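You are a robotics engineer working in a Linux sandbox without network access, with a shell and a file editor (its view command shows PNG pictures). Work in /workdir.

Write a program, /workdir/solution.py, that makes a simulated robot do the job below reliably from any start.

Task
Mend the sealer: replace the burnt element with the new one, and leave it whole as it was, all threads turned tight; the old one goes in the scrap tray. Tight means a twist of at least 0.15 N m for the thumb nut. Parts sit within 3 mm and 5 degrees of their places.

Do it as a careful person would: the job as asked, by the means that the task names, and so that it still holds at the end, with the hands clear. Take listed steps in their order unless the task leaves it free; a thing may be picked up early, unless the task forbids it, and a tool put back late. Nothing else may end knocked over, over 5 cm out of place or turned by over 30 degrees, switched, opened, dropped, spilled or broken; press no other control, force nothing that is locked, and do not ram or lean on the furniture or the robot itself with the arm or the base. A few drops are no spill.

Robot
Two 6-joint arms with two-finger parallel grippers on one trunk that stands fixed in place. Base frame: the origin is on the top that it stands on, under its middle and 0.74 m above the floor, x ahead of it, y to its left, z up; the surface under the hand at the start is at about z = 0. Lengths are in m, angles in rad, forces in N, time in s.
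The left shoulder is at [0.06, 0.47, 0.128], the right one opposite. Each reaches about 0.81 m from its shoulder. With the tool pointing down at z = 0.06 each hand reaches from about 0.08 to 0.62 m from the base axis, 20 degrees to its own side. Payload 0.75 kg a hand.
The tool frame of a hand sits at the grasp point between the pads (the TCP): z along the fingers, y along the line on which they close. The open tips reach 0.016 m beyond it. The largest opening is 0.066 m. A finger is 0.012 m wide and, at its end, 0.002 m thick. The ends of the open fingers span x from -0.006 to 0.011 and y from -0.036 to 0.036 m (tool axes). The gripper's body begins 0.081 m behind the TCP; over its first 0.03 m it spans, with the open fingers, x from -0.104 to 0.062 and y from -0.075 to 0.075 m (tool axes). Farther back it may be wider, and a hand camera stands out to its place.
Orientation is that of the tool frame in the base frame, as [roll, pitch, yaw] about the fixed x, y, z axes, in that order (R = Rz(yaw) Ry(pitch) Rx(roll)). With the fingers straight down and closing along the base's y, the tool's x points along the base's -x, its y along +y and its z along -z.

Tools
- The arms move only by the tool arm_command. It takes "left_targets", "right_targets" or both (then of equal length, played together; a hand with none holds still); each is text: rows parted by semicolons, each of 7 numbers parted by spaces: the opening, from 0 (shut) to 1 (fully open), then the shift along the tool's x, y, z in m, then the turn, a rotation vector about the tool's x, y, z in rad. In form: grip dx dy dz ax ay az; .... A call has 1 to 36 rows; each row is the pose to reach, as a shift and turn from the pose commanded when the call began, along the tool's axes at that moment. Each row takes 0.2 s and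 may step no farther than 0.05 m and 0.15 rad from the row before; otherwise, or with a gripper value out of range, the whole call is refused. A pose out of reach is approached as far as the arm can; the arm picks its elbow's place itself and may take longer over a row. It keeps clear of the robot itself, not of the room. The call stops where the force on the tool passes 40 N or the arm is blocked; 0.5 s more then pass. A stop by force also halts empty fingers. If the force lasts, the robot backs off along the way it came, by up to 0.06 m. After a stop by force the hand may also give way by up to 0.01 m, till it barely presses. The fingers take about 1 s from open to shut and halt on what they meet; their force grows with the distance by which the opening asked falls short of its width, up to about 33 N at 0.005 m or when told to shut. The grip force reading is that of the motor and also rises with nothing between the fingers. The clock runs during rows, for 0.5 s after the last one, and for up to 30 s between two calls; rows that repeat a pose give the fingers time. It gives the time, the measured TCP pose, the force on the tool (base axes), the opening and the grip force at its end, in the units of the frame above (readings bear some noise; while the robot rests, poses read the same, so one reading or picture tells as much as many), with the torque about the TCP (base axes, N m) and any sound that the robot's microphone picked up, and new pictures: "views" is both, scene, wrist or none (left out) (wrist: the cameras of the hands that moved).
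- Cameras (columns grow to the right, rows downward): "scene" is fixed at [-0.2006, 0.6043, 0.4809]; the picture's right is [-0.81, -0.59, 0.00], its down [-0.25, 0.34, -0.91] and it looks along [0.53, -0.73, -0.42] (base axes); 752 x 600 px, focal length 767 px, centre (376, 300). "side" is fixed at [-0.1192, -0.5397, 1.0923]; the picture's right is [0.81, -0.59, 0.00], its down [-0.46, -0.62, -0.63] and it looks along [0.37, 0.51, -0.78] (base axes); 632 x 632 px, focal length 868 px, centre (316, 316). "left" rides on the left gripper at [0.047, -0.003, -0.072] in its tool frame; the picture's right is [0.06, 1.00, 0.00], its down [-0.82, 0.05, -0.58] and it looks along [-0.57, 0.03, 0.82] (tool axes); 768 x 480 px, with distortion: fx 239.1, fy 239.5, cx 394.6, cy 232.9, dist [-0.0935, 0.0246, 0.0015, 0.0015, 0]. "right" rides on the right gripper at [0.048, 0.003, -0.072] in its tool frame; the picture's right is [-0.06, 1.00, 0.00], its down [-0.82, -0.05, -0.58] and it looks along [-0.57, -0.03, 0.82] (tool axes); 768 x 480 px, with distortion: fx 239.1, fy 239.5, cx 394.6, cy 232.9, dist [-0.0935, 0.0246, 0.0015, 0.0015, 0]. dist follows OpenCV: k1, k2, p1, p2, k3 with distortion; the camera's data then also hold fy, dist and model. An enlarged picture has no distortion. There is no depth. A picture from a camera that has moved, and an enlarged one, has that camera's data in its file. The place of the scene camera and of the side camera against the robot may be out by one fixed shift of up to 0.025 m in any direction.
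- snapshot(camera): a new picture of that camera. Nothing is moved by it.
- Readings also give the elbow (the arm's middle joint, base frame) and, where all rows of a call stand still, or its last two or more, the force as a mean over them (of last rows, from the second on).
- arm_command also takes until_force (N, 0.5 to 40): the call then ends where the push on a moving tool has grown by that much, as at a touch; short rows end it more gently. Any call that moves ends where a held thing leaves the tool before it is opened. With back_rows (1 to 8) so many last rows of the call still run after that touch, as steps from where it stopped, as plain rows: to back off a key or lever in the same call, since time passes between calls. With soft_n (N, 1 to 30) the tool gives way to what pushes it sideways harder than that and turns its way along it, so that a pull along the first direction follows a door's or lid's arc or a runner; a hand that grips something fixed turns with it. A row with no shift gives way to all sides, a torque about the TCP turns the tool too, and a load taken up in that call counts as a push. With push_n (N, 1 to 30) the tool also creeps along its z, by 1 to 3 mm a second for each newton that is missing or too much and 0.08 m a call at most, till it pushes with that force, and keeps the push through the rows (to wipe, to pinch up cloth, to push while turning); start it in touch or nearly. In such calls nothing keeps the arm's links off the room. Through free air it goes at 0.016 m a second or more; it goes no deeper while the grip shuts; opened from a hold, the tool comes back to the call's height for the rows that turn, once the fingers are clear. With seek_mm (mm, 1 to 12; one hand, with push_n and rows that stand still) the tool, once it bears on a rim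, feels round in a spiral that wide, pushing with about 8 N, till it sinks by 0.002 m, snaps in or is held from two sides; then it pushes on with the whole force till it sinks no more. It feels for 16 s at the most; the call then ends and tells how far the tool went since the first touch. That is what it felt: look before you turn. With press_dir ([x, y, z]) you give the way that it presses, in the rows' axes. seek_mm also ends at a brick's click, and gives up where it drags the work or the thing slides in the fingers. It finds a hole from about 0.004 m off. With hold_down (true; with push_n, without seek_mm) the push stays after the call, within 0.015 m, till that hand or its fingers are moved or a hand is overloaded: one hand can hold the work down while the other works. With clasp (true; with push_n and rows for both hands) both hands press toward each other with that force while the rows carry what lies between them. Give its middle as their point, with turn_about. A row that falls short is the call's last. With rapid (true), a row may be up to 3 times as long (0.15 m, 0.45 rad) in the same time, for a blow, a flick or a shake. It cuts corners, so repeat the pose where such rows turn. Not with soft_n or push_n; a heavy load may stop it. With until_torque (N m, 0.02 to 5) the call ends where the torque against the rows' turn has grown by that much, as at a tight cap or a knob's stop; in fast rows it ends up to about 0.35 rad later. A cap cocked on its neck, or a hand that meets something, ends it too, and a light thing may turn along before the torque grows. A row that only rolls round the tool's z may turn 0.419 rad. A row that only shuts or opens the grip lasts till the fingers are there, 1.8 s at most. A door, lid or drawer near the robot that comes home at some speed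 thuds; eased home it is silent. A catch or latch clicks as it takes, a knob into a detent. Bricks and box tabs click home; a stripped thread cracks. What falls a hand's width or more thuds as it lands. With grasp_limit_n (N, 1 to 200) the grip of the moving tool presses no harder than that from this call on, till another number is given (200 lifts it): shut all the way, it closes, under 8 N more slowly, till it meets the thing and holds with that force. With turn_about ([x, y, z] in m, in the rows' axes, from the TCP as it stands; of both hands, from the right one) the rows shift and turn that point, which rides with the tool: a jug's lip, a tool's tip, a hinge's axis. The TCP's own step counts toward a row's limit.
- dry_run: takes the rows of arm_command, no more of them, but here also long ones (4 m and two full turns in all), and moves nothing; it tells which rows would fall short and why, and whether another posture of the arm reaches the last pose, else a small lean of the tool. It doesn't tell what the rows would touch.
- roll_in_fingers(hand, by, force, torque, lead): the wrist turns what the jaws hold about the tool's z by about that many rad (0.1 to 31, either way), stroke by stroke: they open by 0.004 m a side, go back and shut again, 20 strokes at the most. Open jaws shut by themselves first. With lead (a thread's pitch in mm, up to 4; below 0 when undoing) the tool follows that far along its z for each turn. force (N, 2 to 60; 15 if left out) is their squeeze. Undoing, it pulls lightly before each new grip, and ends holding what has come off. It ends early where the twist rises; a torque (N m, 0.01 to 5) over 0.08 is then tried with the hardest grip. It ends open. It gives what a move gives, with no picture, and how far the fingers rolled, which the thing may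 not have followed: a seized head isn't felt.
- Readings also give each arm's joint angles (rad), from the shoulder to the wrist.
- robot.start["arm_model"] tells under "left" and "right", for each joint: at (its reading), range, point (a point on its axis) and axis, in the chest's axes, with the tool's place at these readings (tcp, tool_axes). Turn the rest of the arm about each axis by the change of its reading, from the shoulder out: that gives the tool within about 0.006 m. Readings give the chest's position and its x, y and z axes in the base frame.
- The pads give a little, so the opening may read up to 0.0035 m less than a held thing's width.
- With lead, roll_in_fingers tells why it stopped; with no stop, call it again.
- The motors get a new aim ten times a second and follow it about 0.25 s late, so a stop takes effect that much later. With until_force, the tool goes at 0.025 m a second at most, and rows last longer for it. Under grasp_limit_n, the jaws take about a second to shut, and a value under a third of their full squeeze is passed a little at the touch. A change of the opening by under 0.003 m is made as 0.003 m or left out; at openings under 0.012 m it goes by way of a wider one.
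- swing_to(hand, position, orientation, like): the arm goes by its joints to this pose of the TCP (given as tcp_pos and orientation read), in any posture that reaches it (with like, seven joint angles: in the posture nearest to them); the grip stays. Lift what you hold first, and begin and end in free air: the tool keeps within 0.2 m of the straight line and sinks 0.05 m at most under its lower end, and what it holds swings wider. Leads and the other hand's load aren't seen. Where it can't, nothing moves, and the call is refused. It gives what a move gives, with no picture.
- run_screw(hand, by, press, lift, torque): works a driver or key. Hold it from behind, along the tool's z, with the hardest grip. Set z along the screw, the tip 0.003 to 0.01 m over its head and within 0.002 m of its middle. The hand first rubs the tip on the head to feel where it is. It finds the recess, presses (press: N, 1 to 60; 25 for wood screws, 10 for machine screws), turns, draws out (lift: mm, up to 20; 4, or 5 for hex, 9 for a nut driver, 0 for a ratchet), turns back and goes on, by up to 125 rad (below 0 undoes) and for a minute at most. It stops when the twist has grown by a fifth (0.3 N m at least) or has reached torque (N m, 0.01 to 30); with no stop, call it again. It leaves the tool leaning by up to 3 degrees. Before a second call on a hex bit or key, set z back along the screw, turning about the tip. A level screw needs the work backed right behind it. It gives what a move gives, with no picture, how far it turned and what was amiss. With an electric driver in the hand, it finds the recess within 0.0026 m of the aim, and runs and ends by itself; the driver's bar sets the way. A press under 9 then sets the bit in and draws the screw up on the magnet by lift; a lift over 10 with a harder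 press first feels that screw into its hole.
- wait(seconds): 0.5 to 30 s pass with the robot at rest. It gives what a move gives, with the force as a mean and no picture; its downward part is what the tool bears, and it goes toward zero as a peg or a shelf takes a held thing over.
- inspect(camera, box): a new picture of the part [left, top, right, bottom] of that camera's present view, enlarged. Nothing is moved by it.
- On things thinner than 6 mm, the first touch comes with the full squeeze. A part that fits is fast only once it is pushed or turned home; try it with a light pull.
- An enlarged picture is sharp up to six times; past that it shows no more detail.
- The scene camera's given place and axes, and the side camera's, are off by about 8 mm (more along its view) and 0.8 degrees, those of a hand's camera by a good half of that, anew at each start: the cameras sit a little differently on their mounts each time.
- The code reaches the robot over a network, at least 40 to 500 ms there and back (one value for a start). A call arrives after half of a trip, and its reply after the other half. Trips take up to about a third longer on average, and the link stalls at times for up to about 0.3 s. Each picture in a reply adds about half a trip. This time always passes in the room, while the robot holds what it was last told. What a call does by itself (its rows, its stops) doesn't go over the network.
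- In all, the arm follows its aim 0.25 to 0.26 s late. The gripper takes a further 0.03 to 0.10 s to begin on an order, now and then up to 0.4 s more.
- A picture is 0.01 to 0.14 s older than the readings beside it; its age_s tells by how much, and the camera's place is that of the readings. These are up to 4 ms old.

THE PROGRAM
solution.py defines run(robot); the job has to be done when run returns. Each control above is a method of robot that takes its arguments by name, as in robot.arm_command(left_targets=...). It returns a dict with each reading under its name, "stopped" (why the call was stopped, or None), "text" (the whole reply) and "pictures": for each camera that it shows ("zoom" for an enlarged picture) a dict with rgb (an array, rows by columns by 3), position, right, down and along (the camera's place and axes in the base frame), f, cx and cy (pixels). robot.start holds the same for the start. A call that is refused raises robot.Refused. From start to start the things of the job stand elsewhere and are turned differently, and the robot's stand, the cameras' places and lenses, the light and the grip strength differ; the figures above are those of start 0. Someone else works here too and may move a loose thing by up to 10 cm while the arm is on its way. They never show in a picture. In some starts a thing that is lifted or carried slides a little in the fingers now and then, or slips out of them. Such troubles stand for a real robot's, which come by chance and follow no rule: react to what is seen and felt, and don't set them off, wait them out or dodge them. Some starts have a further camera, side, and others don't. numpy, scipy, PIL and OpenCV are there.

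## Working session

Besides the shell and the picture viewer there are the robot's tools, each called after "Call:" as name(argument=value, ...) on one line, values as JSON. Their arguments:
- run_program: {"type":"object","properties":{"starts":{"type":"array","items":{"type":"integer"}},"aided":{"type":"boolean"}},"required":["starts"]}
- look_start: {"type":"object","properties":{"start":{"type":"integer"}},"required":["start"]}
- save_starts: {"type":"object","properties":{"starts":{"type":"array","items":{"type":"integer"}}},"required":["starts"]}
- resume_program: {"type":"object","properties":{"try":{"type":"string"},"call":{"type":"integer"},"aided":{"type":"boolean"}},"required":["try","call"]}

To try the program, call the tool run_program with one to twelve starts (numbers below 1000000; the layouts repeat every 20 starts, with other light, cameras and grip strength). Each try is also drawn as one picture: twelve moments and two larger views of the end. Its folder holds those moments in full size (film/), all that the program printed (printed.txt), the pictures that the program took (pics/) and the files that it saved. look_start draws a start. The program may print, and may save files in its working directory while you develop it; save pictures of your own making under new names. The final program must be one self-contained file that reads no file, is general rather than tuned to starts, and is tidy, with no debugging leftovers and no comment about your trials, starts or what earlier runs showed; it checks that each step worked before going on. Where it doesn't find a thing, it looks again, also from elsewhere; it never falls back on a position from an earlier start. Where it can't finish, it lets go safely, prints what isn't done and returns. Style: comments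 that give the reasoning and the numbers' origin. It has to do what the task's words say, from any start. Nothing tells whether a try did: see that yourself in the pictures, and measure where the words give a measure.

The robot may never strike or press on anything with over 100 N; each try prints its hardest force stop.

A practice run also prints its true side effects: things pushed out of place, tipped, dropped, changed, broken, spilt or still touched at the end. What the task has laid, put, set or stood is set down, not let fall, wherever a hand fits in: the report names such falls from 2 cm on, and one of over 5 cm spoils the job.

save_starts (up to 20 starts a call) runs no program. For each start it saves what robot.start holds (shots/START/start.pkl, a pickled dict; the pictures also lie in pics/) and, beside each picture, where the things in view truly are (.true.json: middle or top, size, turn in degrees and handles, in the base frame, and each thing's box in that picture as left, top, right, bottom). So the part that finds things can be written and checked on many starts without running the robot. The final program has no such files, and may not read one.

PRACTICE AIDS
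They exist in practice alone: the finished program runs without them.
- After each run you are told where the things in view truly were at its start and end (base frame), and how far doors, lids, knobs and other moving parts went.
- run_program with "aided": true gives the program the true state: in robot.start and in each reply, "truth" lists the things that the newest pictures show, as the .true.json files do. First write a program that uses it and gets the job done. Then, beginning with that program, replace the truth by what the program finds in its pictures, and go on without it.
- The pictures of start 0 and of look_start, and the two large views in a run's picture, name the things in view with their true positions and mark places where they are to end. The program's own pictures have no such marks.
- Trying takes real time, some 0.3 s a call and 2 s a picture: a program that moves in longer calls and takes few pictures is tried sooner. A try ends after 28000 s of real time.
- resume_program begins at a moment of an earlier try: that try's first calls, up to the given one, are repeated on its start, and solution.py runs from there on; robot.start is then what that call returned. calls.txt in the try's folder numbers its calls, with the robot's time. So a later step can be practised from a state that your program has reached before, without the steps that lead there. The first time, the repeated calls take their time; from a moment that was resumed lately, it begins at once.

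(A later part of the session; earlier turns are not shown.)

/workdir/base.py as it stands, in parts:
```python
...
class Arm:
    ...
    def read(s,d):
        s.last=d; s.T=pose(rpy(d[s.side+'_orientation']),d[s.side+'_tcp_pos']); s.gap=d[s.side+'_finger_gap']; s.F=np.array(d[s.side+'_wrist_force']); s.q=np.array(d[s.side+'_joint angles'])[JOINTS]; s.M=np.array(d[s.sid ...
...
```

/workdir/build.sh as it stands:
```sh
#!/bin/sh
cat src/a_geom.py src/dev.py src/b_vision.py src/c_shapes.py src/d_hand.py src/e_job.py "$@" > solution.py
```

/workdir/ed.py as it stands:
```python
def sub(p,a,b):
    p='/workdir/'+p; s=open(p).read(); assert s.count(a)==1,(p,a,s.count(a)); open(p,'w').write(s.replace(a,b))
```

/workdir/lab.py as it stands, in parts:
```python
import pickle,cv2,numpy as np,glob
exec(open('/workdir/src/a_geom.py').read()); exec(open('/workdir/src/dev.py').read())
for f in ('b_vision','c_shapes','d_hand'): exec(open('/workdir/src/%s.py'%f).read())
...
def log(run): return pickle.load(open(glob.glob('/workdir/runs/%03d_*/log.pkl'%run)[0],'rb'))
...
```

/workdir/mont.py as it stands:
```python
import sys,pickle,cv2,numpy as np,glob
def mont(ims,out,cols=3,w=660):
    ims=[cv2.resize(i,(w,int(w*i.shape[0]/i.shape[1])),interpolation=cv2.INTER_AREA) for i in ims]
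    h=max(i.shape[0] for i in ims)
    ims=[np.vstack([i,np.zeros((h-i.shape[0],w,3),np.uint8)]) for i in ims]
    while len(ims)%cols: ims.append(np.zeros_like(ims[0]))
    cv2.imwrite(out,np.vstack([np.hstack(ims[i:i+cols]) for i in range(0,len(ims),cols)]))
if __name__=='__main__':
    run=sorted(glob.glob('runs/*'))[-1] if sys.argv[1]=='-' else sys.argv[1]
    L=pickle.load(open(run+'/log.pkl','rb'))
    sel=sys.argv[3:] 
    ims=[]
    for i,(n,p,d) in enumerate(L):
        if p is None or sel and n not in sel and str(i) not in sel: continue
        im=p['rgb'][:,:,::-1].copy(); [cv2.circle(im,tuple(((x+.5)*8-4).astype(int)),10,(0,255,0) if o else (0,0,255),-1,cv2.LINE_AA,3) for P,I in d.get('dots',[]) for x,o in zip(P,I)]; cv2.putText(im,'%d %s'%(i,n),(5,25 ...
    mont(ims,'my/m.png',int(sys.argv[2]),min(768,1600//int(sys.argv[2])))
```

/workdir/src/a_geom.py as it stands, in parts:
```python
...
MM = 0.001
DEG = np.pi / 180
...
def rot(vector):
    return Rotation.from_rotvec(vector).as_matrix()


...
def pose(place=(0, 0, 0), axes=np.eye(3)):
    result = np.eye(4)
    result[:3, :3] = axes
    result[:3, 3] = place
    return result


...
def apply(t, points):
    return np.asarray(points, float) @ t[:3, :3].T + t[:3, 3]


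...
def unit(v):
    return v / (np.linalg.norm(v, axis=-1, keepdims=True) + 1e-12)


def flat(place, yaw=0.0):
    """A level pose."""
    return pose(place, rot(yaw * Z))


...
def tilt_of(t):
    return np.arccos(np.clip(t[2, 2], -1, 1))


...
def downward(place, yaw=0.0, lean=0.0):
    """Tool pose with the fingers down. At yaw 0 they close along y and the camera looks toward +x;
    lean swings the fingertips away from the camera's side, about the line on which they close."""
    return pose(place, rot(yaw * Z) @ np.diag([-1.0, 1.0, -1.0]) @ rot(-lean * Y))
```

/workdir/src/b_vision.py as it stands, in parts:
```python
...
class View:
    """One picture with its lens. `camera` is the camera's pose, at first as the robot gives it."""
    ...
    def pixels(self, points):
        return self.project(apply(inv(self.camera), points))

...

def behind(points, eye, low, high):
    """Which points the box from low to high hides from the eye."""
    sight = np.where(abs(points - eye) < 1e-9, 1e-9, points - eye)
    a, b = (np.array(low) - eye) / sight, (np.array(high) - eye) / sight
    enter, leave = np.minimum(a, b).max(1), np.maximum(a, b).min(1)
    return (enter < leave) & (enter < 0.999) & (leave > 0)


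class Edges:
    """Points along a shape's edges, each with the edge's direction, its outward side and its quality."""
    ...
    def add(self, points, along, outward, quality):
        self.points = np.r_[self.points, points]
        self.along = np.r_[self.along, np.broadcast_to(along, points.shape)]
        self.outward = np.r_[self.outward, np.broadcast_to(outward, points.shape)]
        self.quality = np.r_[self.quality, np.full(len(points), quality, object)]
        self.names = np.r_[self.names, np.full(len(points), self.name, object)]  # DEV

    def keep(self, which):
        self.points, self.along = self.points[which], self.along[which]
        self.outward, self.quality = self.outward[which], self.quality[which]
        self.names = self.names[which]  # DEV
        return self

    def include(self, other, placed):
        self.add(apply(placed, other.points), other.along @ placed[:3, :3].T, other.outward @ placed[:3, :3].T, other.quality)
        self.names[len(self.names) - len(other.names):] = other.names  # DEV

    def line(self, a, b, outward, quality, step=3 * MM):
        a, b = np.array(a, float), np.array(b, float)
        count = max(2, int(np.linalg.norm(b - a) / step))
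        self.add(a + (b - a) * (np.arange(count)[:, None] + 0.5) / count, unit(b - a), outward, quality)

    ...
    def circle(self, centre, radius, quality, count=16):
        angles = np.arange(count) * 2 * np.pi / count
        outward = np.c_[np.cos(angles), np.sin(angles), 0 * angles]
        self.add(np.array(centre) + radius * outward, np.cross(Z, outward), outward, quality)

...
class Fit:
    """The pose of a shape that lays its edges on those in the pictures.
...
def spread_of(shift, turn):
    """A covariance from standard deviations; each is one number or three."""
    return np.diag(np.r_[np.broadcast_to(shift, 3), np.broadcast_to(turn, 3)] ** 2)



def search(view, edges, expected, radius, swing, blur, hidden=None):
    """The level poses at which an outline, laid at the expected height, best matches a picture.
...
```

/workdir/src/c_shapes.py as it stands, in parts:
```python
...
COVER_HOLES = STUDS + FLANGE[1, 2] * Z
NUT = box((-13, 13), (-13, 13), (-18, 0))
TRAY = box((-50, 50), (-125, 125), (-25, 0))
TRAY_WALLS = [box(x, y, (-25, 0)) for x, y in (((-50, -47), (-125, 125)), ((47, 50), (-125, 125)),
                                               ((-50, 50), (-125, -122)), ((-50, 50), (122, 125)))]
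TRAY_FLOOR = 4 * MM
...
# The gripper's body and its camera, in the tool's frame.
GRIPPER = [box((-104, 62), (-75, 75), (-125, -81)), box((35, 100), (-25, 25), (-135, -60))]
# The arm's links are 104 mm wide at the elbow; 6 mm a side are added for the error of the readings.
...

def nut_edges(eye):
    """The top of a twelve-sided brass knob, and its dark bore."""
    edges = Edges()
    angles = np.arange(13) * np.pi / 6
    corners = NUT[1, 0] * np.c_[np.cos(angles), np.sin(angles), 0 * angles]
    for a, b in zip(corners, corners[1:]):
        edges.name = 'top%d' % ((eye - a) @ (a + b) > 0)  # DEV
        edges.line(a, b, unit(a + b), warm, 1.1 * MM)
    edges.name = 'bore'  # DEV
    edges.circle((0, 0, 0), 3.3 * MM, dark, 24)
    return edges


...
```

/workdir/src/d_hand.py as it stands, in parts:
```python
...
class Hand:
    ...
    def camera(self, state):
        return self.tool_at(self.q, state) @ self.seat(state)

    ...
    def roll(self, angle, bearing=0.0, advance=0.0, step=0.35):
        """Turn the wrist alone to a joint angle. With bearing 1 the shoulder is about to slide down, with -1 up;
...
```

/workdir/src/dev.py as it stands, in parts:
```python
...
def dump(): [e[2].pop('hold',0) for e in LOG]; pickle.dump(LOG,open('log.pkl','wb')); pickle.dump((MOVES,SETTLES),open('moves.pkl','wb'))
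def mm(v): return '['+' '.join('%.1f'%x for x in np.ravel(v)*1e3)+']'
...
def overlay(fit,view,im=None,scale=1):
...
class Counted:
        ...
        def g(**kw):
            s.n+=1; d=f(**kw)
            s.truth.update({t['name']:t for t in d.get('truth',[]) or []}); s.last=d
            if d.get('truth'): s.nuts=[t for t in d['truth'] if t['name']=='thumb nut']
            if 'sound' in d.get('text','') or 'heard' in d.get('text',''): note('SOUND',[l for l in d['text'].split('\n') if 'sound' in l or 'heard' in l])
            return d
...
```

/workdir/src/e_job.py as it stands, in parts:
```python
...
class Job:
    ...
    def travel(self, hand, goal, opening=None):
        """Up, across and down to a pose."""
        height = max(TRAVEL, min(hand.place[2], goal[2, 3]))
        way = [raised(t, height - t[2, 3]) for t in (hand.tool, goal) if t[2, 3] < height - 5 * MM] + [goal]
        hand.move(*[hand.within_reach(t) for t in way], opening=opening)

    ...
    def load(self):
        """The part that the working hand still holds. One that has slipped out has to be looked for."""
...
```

View /workdir/my/m.png

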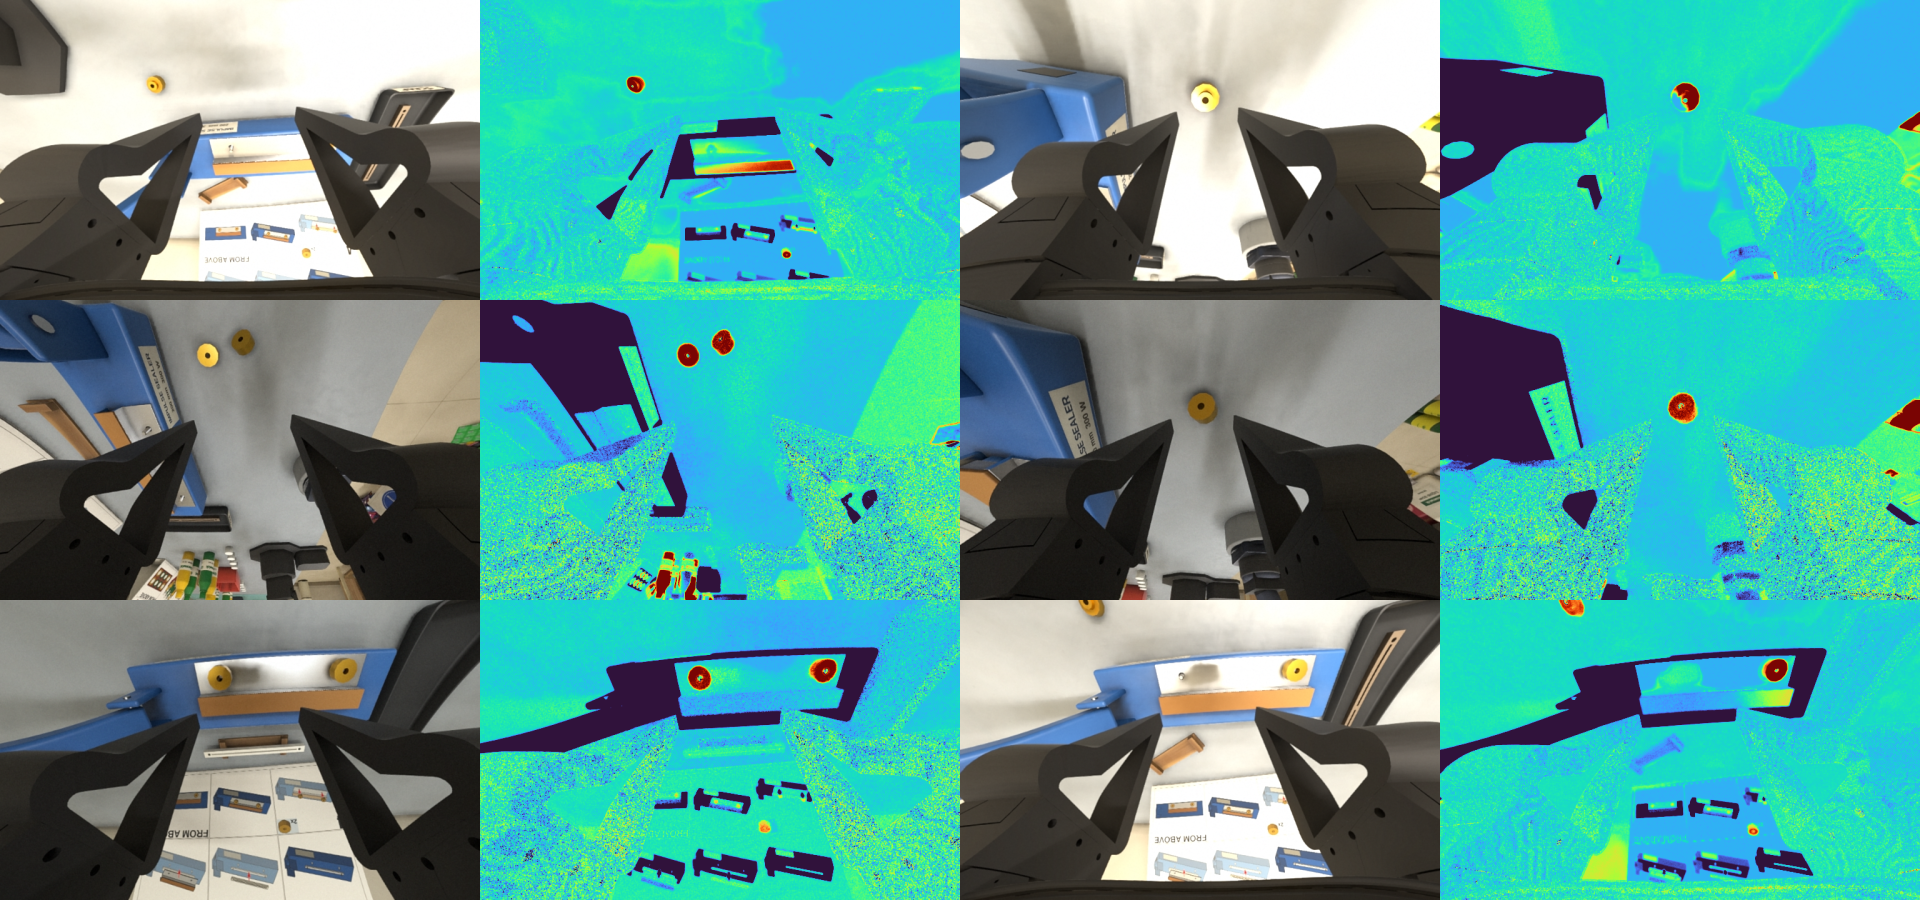

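```bash
cd /workdir && cat > x9.py <<'E'
def run(robot):
    robot,(job,k)=load('/workdir/runs/026_start7/ck_8.pkl',robot); h=job.right; nut=job.nuts[1]
    try:
        # side-on to the scene camera
        for yaw in (36*DEG,216*DEG-2*np.pi):
            job.travel(h,downward([-.17,0,.16],yaw),0.03)
            v=View(robot.start['pictures']['scene']); v.camera=h.from_base@v.camera
            c=v.pixels(h.place+.07*Z); box=[int(c[0]-190),int(c[1]-152),int(c[0]+190),int(c[1]+152)]
            box=[max(0,box[0]),max(0,box[1]),min(751,box[2]),min(599,box[3])]
            p=robot.inspect(camera='scene',box=box)['pictures']['zoom']; z=View(p); z.camera=h.from_base@z.camera
            im=p['rgb'].copy()
            for x in range(-120,121,20):
                for zz in range(-160,21,20):
                    u=z.pixels(apply(h.tool,[x*MM,0,zz*MM])); cv2.circle(im,(int(u[0]),int(u[1])),2,(255,0,0) if x else (0,255,0),-1)
                    if zz==0: cv2.putText(im,str(x),(int(u[0])-10,int(u[1])+14),0,.35,(255,0,0))
                    if x==-120: cv2.putText(im,str(zz),(int(u[0])-10,int(u[1])-5),0,.35,(255,0,0))
            keep('side',dict(p,rgb=im),{})
    finally: dump()
E
sh build.sh x9.py
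```

```text
(no output)
```

Call:
resume_program(try="026_start7", call=331, aided=true)

```text
start 7: the program ran to its end; ended at 534 s after 4 calls; force stops 0; side effects: none; picture: runs/030_start7/film.png
truly, at the start (base frame, m): new element middle [0.465, -0.102, 0.021], turned -89.0 degrees; element cover middle [0.278, -0.065, 0.067], turned -90.0 degrees; thumb nut middle [0.263, 0.005, 0.07], turned -90.0 degrees; thumb nut middle [0.263, -0.135, 0.07], turned -90.0 degrees; burnt element middle [0.297, -0.065, 0.069], turned -90.0 degrees; scrap top [0.327, 0.175, 0.004], turned -90.0 degrees; spare sealer arm middle [0.297, -0.35, 0.25], turned to 125.0 degrees (shut 0.0, open 125.0); spare sealer middle [0.291, -0.09, 0.056], turned -90.0 degrees; scrap tray middle [0.327, 0.175, 0.013], turned -90.0 degrees; element rest middle [0.465, -0.102, 0.008], turned -89.0 degrees; leaflet middle [0.648, 0.002, 0.133], turned -91.0 degrees; bottle cap middle [0.237, 0.405, 0.011], turned 90.0 degrees; refill bottle middle [0.327, 0.465, 0.07], turned -168.0 degrees; refill bottle middle [0.412, 0.465, 0.07], turned -121.0 degrees
truly, at the end (base frame, m): new element middle [0.297, -0.066, 0.069], turned -90.0 degrees; element cover middle [0.278, -0.065, 0.067], turned -90.0 degrees; thumb nut middle [0.129, -0.207, 0.009], turned -114.0 degrees; thumb nut middle [0.179, -0.208, 0.009], turned -113.0 degrees; burnt element middle [0.329, 0.177, 0.009], turned 0.0 degrees; scrap top [0.327, 0.175, 0.004], turned -90.0 degrees; spare sealer middle [0.291, -0.09, 0.056], turned -90.0 degrees; bottle cap middle [0.237, 0.405, 0.011], turned 90.0 degrees; scrap tray middle [0.327, 0.175, 0.013], turned -90.0 degrees; refill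 bottle middle [0.327, 0.465, 0.07], turned -168.0 degrees; bottle cap middle [0.237, 0.465, 0.011], turned 90.0 degrees; refill bottle middle [0.412, 0.465, 0.07], turned -121.0 degrees; bottle cap middle [0.237, 0.525, 0.011], turned 90.0 degrees; spare sealer arm middle [0.297, -0.35, 0.25], turned to 125.0 degrees (shut 0.0, open 125.0); refill bottle middle [0.327, 0.55, 0.07], turned 98.0 degrees; element rest middle [0.466, -0.102, 0.008], turned -89.0 degrees
truly, parts that move: spare sealer arm turns from 0 (shut) to 125 (open) degrees: 125 at the start, 125 to 125 on the way, 125 at the end
```

```bash
cd /workdir && python mont.py runs/030_start7 2 side
```

```text
(no output)
```

View /workdir/my/m.png

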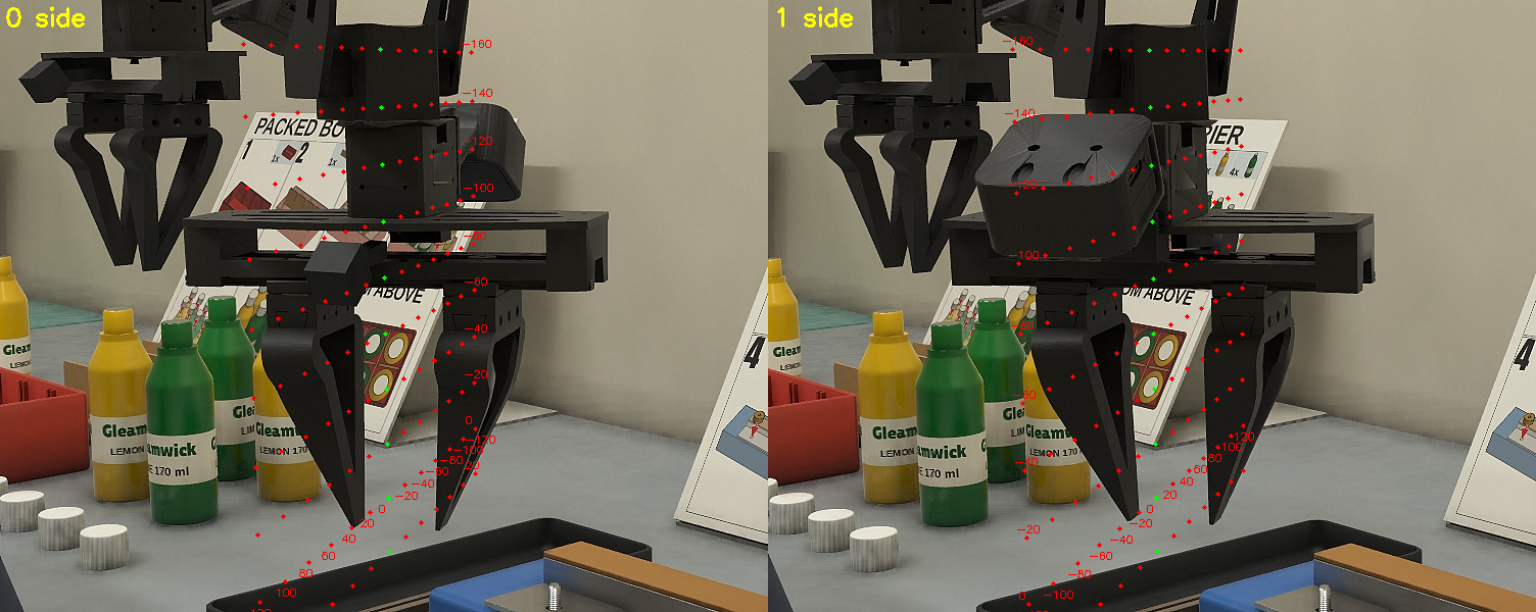

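```bash
cd /workdir && cp -r src src_026 && python - <<'E'
from ed import sub
# ---- shapes
sub('src/c_shapes.py',"""NUT = box((-13, 13), (-13, 13), (-18, 0))
""","""NUT = box((-13, 13), (-13, 13), (-18, 0))
KNOB, COLLAR = np.array([[12.8, -12, 0], [7, -18, -12]]) * MM  # the nut's two bodies: radius, foot and top
KNOB_MIDDLE = -6 * MM * Z
""")
sub('src/c_shapes.py',"box((35, 100), (-25, 25), (-135, -60))]","box((30, 62), (-12, 12), (-90, -62))]")
sub('src/c_shapes.py','''def nut_edges(eye):
    """The top of a twelve-sided brass knob, and its dark bore."""
    edges = Edges()
''','''def nut_outline(eye):
    """The nut from any side: the outline of knob and collar, both taken as round, and the bore at the near end."""
    edges = Edges()
    for (radius, foot, top), (other_radius, other_foot, other_top) in ((KNOB, COLLAR), (COLLAR, KNOB)):
        body, rim = Edges(), ring(int(radius / (0.2 * MM)))
        for height, end in ((foot, -1), (top, 1)):
            outer = rim[(rim @ eye > radius) != (end * (eye[2] - height) > 0)]
            body.add(radius * outer + height * Z, np.cross(Z, outer), outer + end * Z, brass)
        if np.linalg.norm(eye[:2]) > 0.2 * abs(eye[2]):
            for turn in np.array([-1, 1]) * np.arccos(min(1, radius / np.linalg.norm(eye[:2]))):
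                side = rot(turn * Z) @ unit(eye * (X + Y))
                body.line(radius * side + foot * Z, radius * side + top * Z, side, brass, 1.5 * MM)
        sights = body.points + np.linspace(-0.03, 0.03, 61)[:, None, None] * unit(body.points - eye)
        crossing = (np.linalg.norm(sights[..., :2], axis=-1) < other_radius) & \\
                   (sights[..., 2] > other_foot - 0.5 * MM) & (sights[..., 2] < other_top + 0.5 * MM)
        edges.include(body.keep(~crossing.any(0)), np.eye(4))
    if abs(unit(eye + 9 * MM * Z)[2]) > 0.3:
        edges.circle((0, 0, 0 if eye[2] > 0 else COLLAR[1]), 3.3 * MM, dark, 24)
    return edges


def nut_edges(eye):
    """From above, the twelve-sided top of the knob and its bore tell the nut's place best, and how it is turned."""
    if unit(eye)[2] < 0.55:
        return nut_outline(eye)
    edges = Edges()
''')
sub('src/b_vision.py','''def behind(points''','''def brass(rgb):
    """Yellower than grey, which the cover's orange and the sealer's blue are not."""
    return np.minimum(2 * rgb[..., 1] - rgb[..., 0] - rgb[..., 2], rgb[..., 0] - rgb[..., 2]) / (rgb.sum(-1) + 25)


def behind(points''')
sub('src/b_vision.py','''        angles = np.arange(count) * 2 * np.pi / count
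        outward = np.c_[np.cos(angles), np.sin(angles), 0 * angles]
''','''        outward = ring(count)
''')
sub('src/a_geom.py','''def flat(place''','''def ring(count):
    """Level directions all round."""
    angles = np.arange(count) * 2 * np.pi / count
    return np.c_[np.cos(angles), np.sin(angles), 0 * angles]


def flat(place''')
sub('src/c_shapes.py','''    angles = np.arange(13) * np.pi / 6
    corners = NUT[1, 0] * np.c_[np.cos(angles), np.sin(angles), 0 * angles]
    for a, b in zip(corners, corners[1:]):
''','''    corners = NUT[1, 0] * ring(12)
    for a, b in zip(corners, np.roll(corners, -1, 0)):
''')
E
cat lab.py | head -30
cat > t23.py <<'E'
import time,pickle,sys
exec(open('src/a_geom.py').read()+open('src/dev.py').read()+open('src/b_vision.py').read()+open('src/c_shapes.py').read())
from mont import mont
AXES=[rot(t*DEG*d) for t,n in ((0,1),(25,6),(50,10),(90,12),(130,8),(180,1)) for d in ring(n)]
disc=Edges(); disc.circle((0,0,0),12*MM,brass,24)
ims=[]
for run,idx,xy,lv in (('025_start1',[98,99,104],(-.13,-.18),12),('026_start7',[80,102,103,104,108],(-.17,-.15),12),('026_start2',[17,18],(-.034,-.07),78),('026_start7',[81,99],(-.118,-.143),12)):
    L=pickle.load(open('runs/%s/log.pkl'%run,'rb'))
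    for i in idx:
        v=View(L[i][1]); v.camera=L[i][2]['camera']; t=time.time()
        p=search(v,disc,flat([*xy,lv*MM]),.02,0,5*MM)[0]
        fits=[]
        for a in AXES:
            e=p@pose(axes=a)@pose(-KNOB_MIDDLE)
            fits.append(Fit([v],nut_outline,e,spread_of(5*MM,15*DEG),5*MM*239/np.linalg.norm(p[:3,3]-v.camera[:3,3])))
        fits.sort(key=lambda f:-f.share*f.count); f=fits[0]
        alt=[g for g in fits if g.pose[:3,2]@f.pose[:3,2]<.85][0]
        print(run,i,'%.1fs'%(time.time()-t),'%.2f %d'%(f.share,f.count),mm(apply(f.pose,KNOB_MIDDLE)),'tilt %.0f az %.0f'%(tilt_of(f.pose)/DEG,np.arctan2(f.pose[1,2],f.pose[0,2])/DEG),'| next %.2f %d tilt %.0f'%(alt.share,alt.count,tilt_of(alt.pose)/DEG))
        im=overlay(f,v,scale=4); c=(v.pixels(apply(f.pose,KNOB_MIDDLE))*4).astype(int); im=cv2.copyMakeBorder(im,200,200,200,200,0)
        ims.append(im[c[1]:c[1]+400,c[0]:c[0]+400])
mont(ims,'my/m.png',6,300)
E
python t23.py
```

```text
import pickle,cv2,numpy as np,glob
exec(open('/workdir/src/a_geom.py').read()); exec(open('/workdir/src/dev.py').read())
for f in ('b_vision','c_shapes','d_hand'): exec(open('/workdir/src/%s.py'%f).read())
from mont import mont
def log(run): return pickle.load(open(glob.glob('/workdir/runs/%03d_*/log.pkl'%run)[0],'rb'))
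def viewof(e):
    v=View(e[1]); v.camera=e[2]['camera']; v.close=True; return v
def ortho(v,c,z,half=(12,12),res=20):
    xs=np.arange(-half[0]*res,half[0]*res)/res*MM; ys=np.arange(-half[1]*res,half[1]*res)/res*MM
    g=np.stack(list(np.meshgrid(c[0]+xs,c[1]-ys))+[np.full((len(ys),len(xs)),z)],-1)
    im=np.clip(v.colours(v.pixels(g))*1.5,0,255)[:,:,::-1].astype(np.uint8).copy()
    for k in range(-half[0],half[0]+1): cv2.line(im,((k+half[0])*res,0),((k+half[0])*res,14 if k%5==0 else 7),(0,255,255)); 
    for k in range(-half[1],half[1]+1): cv2.line(im,(0,(k+half[1])*res),(14 if k%5==0 else 7,(k+half[1])*res),(0,255,255))
    cv2.drawMarker(im,(half[0]*res,half[1]*res),(0,255,0),0,10)
    return im
025_start1 98 0.6s 1.00 104 [-131.4 -185.0 11.4] tilt 180 az 174 | next 0.94 100 tilt 22
025_start1 99 0.7s 0.70 73 [-128.9 -187.7 10.8] tilt 11 az 102 | next 0.57 59 tilt 22
025_start1 104 0.8s 0.68 71 [-129.2 -187.6 11.1] tilt 11 az 101 | next 0.66 58 tilt 168
026_start7 80 0.7s 1.00 104 [-161.5 -152.6 13.2] tilt 46 az -57 | next 0.77 82 tilt 129
026_start7 102 0.7s 1.00 104 [-161.5 -153.0 13.2] tilt 46 az -57 | next 0.77 80 tilt 136
026_start7 103 0.7s 0.99 103 [-162.4 -153.3 11.1] tilt 49 az -55 | next 0.87 90 tilt 144
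026_start7 104 0.8s 0.98 102 [-162.5 -153.3 12.0] tilt 48 az -56 | next 0.77 80 tilt 141
026_start7 108 0.6s 0.99 110 [-162.7 -153.9 14.5] tilt 45 az -55 | next 0.99 89 tilt 82
026_start2 17 0.7s 0.95 84 [-32.8 -70.9 76.8] tilt 169 az -46 | next 0.94 83 tilt 11
026_start2 18 0.8s 0.88 92 [-33.7 -67.5 76.4] tilt 11 az -112 | next 0.88 77 tilt 165
026_start7 81 0.7s 0.97 101 [-116.8 -140.8 8.9] tilt 22 az -144 | next 0.86 89 tilt 149
026_start7 99 0.7s 0.12 13 [-135.9 -132.5 12.3] tilt 128 az 0 | next 0.00 0 tilt 0
```

View /workdir/my/m.png

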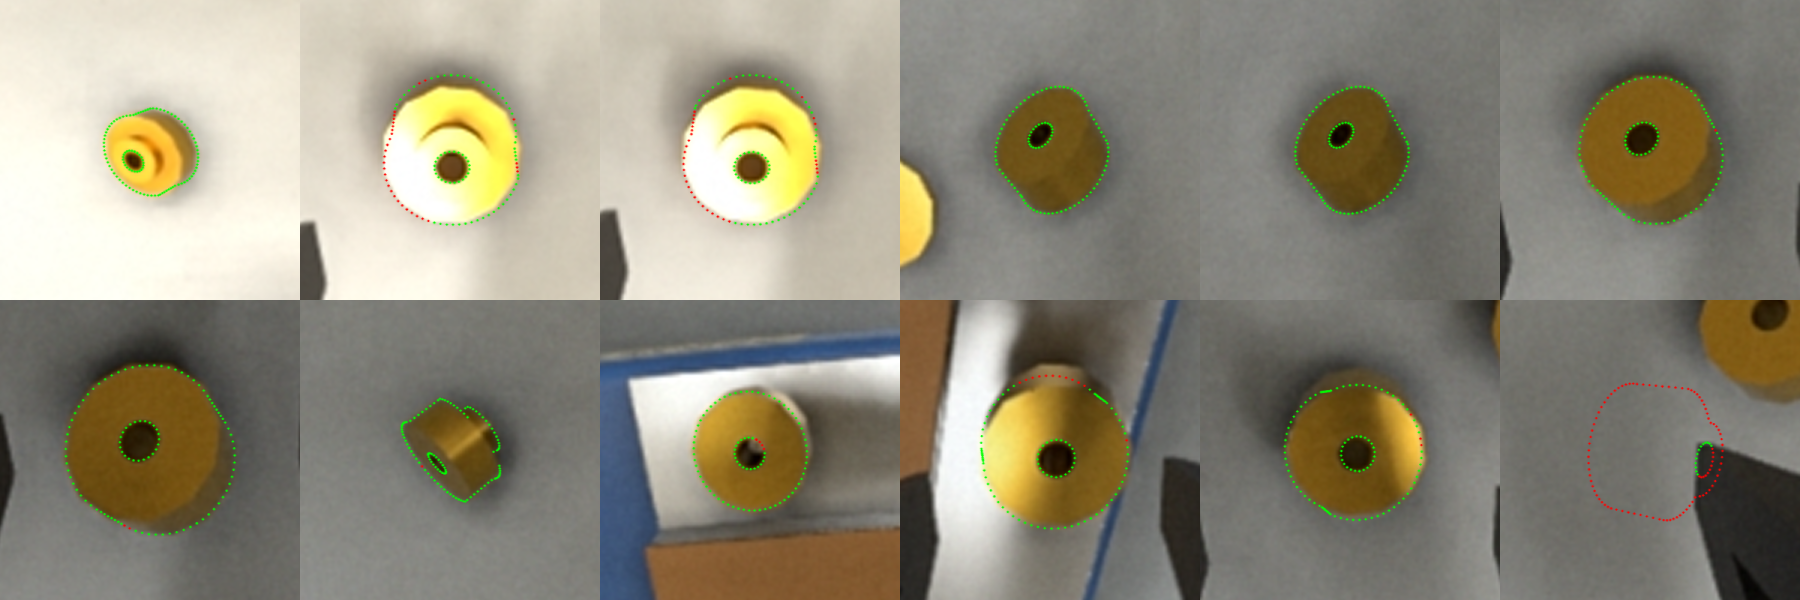

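```bash
cd /workdir && python - <<'E'
from ed import sub
sub('src/c_shapes.py','''    if abs(unit(eye + 9 * MM * Z)[2]) > 0.3:
        edges.circle((0, 0, 0 if eye[2] > 0 else COLLAR[1]), 3.3 * MM, dark, 24)
''','''    if abs(unit(eye + 9 * MM * Z)[2]) > 0.3:
        face, end = (0, 0) if eye[2] > 0 else (KNOB[1], COLLAR[1])
        near = ring(64)[ring(64) @ eye > KNOB[0]]
        edges.add(KNOB[0] * near + face * Z, np.cross(Z, near), near, warm)
        edges.circle((0, 0, end), 3.3 * MM, dark, 32)
''')
s=open('t23.py').read()
s=s.replace("((0,1),(25,6),(50,10),(90,12),(130,8),(180,1))","((0,1),(47,12),(90,12),(135,8),(180,1))").replace("5*MM,15*DEG","5*MM,7*DEG")
s=s.replace("        im=overlay(f,v,scale=4)","        u=Fit([v],nut_edges,p@pose(-KNOB_MIDDLE),spread_of(5*MM,[.005,.005,.2]),5*MM*239/np.linalg.norm(p[:3,3]-v.camera[:3,3])); print('      top model %.2f %d'%(u.share,u.count),mm(u.pose[:3,3]))\n        im=overlay(f,v,scale=4)")
open('t23.py','w').write(s)
E
python t23.py
```

```text
025_start1 98 0.6s 0.96 137 [-131.2 -185.7 10.1] tilt 176 az -79 | next 0.78 111 tilt 6
      top model 0.76 73 [-131.4 -184.8 16.8]
025_start1 99 0.7s 0.61 83 [-128.8 -187.4 9.1] tilt 175 az 104 | next 0.59 65 tilt 11
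      top model 0.53 51 [-128.4 -188.9 18.5]
025_start1 104 0.8s 0.61 71 [-129.1 -186.7 8.8] tilt 171 az 91 | next 0.55 74 tilt 7
      top model 0.52 50 [-128.6 -189.1 19.2]
026_start7 80 0.7s 0.91 125 [-161.3 -152.6 10.1] tilt 47 az -57 | next 0.68 98 tilt 139
      top model 0.68 65 [-161.9 -152.3 20.2]
026_start7 102 0.7s 0.90 128 [-161.4 -153.1 10.2] tilt 46 az -53 | next 0.66 94 tilt 138
      top model 0.66 63 [-161.9 -152.8 20.5]
026_start7 103 0.7s 0.99 140 [-162.2 -153.2 11.1] tilt 46 az -60 | next 0.78 107 tilt 143
      top model 0.52 50 [-161.3 -156.9 19.4]
026_start7 104 0.8s 0.97 135 [-162.3 -153.3 12.2] tilt 47 az -59 | next 0.78 108 tilt 134
      top model 0.42 40 [-161.4 -157.1 20.2]
026_start7 108 0.5s 0.61 91 [-163.2 -156.0 9.2] tilt 85 az -61 | next 0.50 71 tilt 4
      top model 0.57 55 [-163.4 -150.9 17.0]
026_start2 17 0.7s 0.92 108 [-31.6 -71.4 74.8] tilt 20 az 157 | next 0.90 105 tilt 170
      top model 0.92 88 [-33.7 -69.9 84.6]
026_start2 18 0.9s 0.89 123 [-33.7 -68.6 77.4] tilt 2 az -142 | next 0.90 99 tilt 166
      top model 0.98 94 [-33.7 -69.4 85.0]
026_start7 81 0.8s 0.88 119 [-118.2 -142.6 10.0] tilt 2 az -129 | next 0.90 102 tilt 166
      top model 1.00 96 [-118.6 -143.5 18.2]
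026_start7 99 0.8s 0.12 18 [-136.8 -132.8 12.3] tilt 134 az 1 | next 0.05 8 tilt 135
      top model 0.01 1 [-135.6 -133.2 18.0]
```

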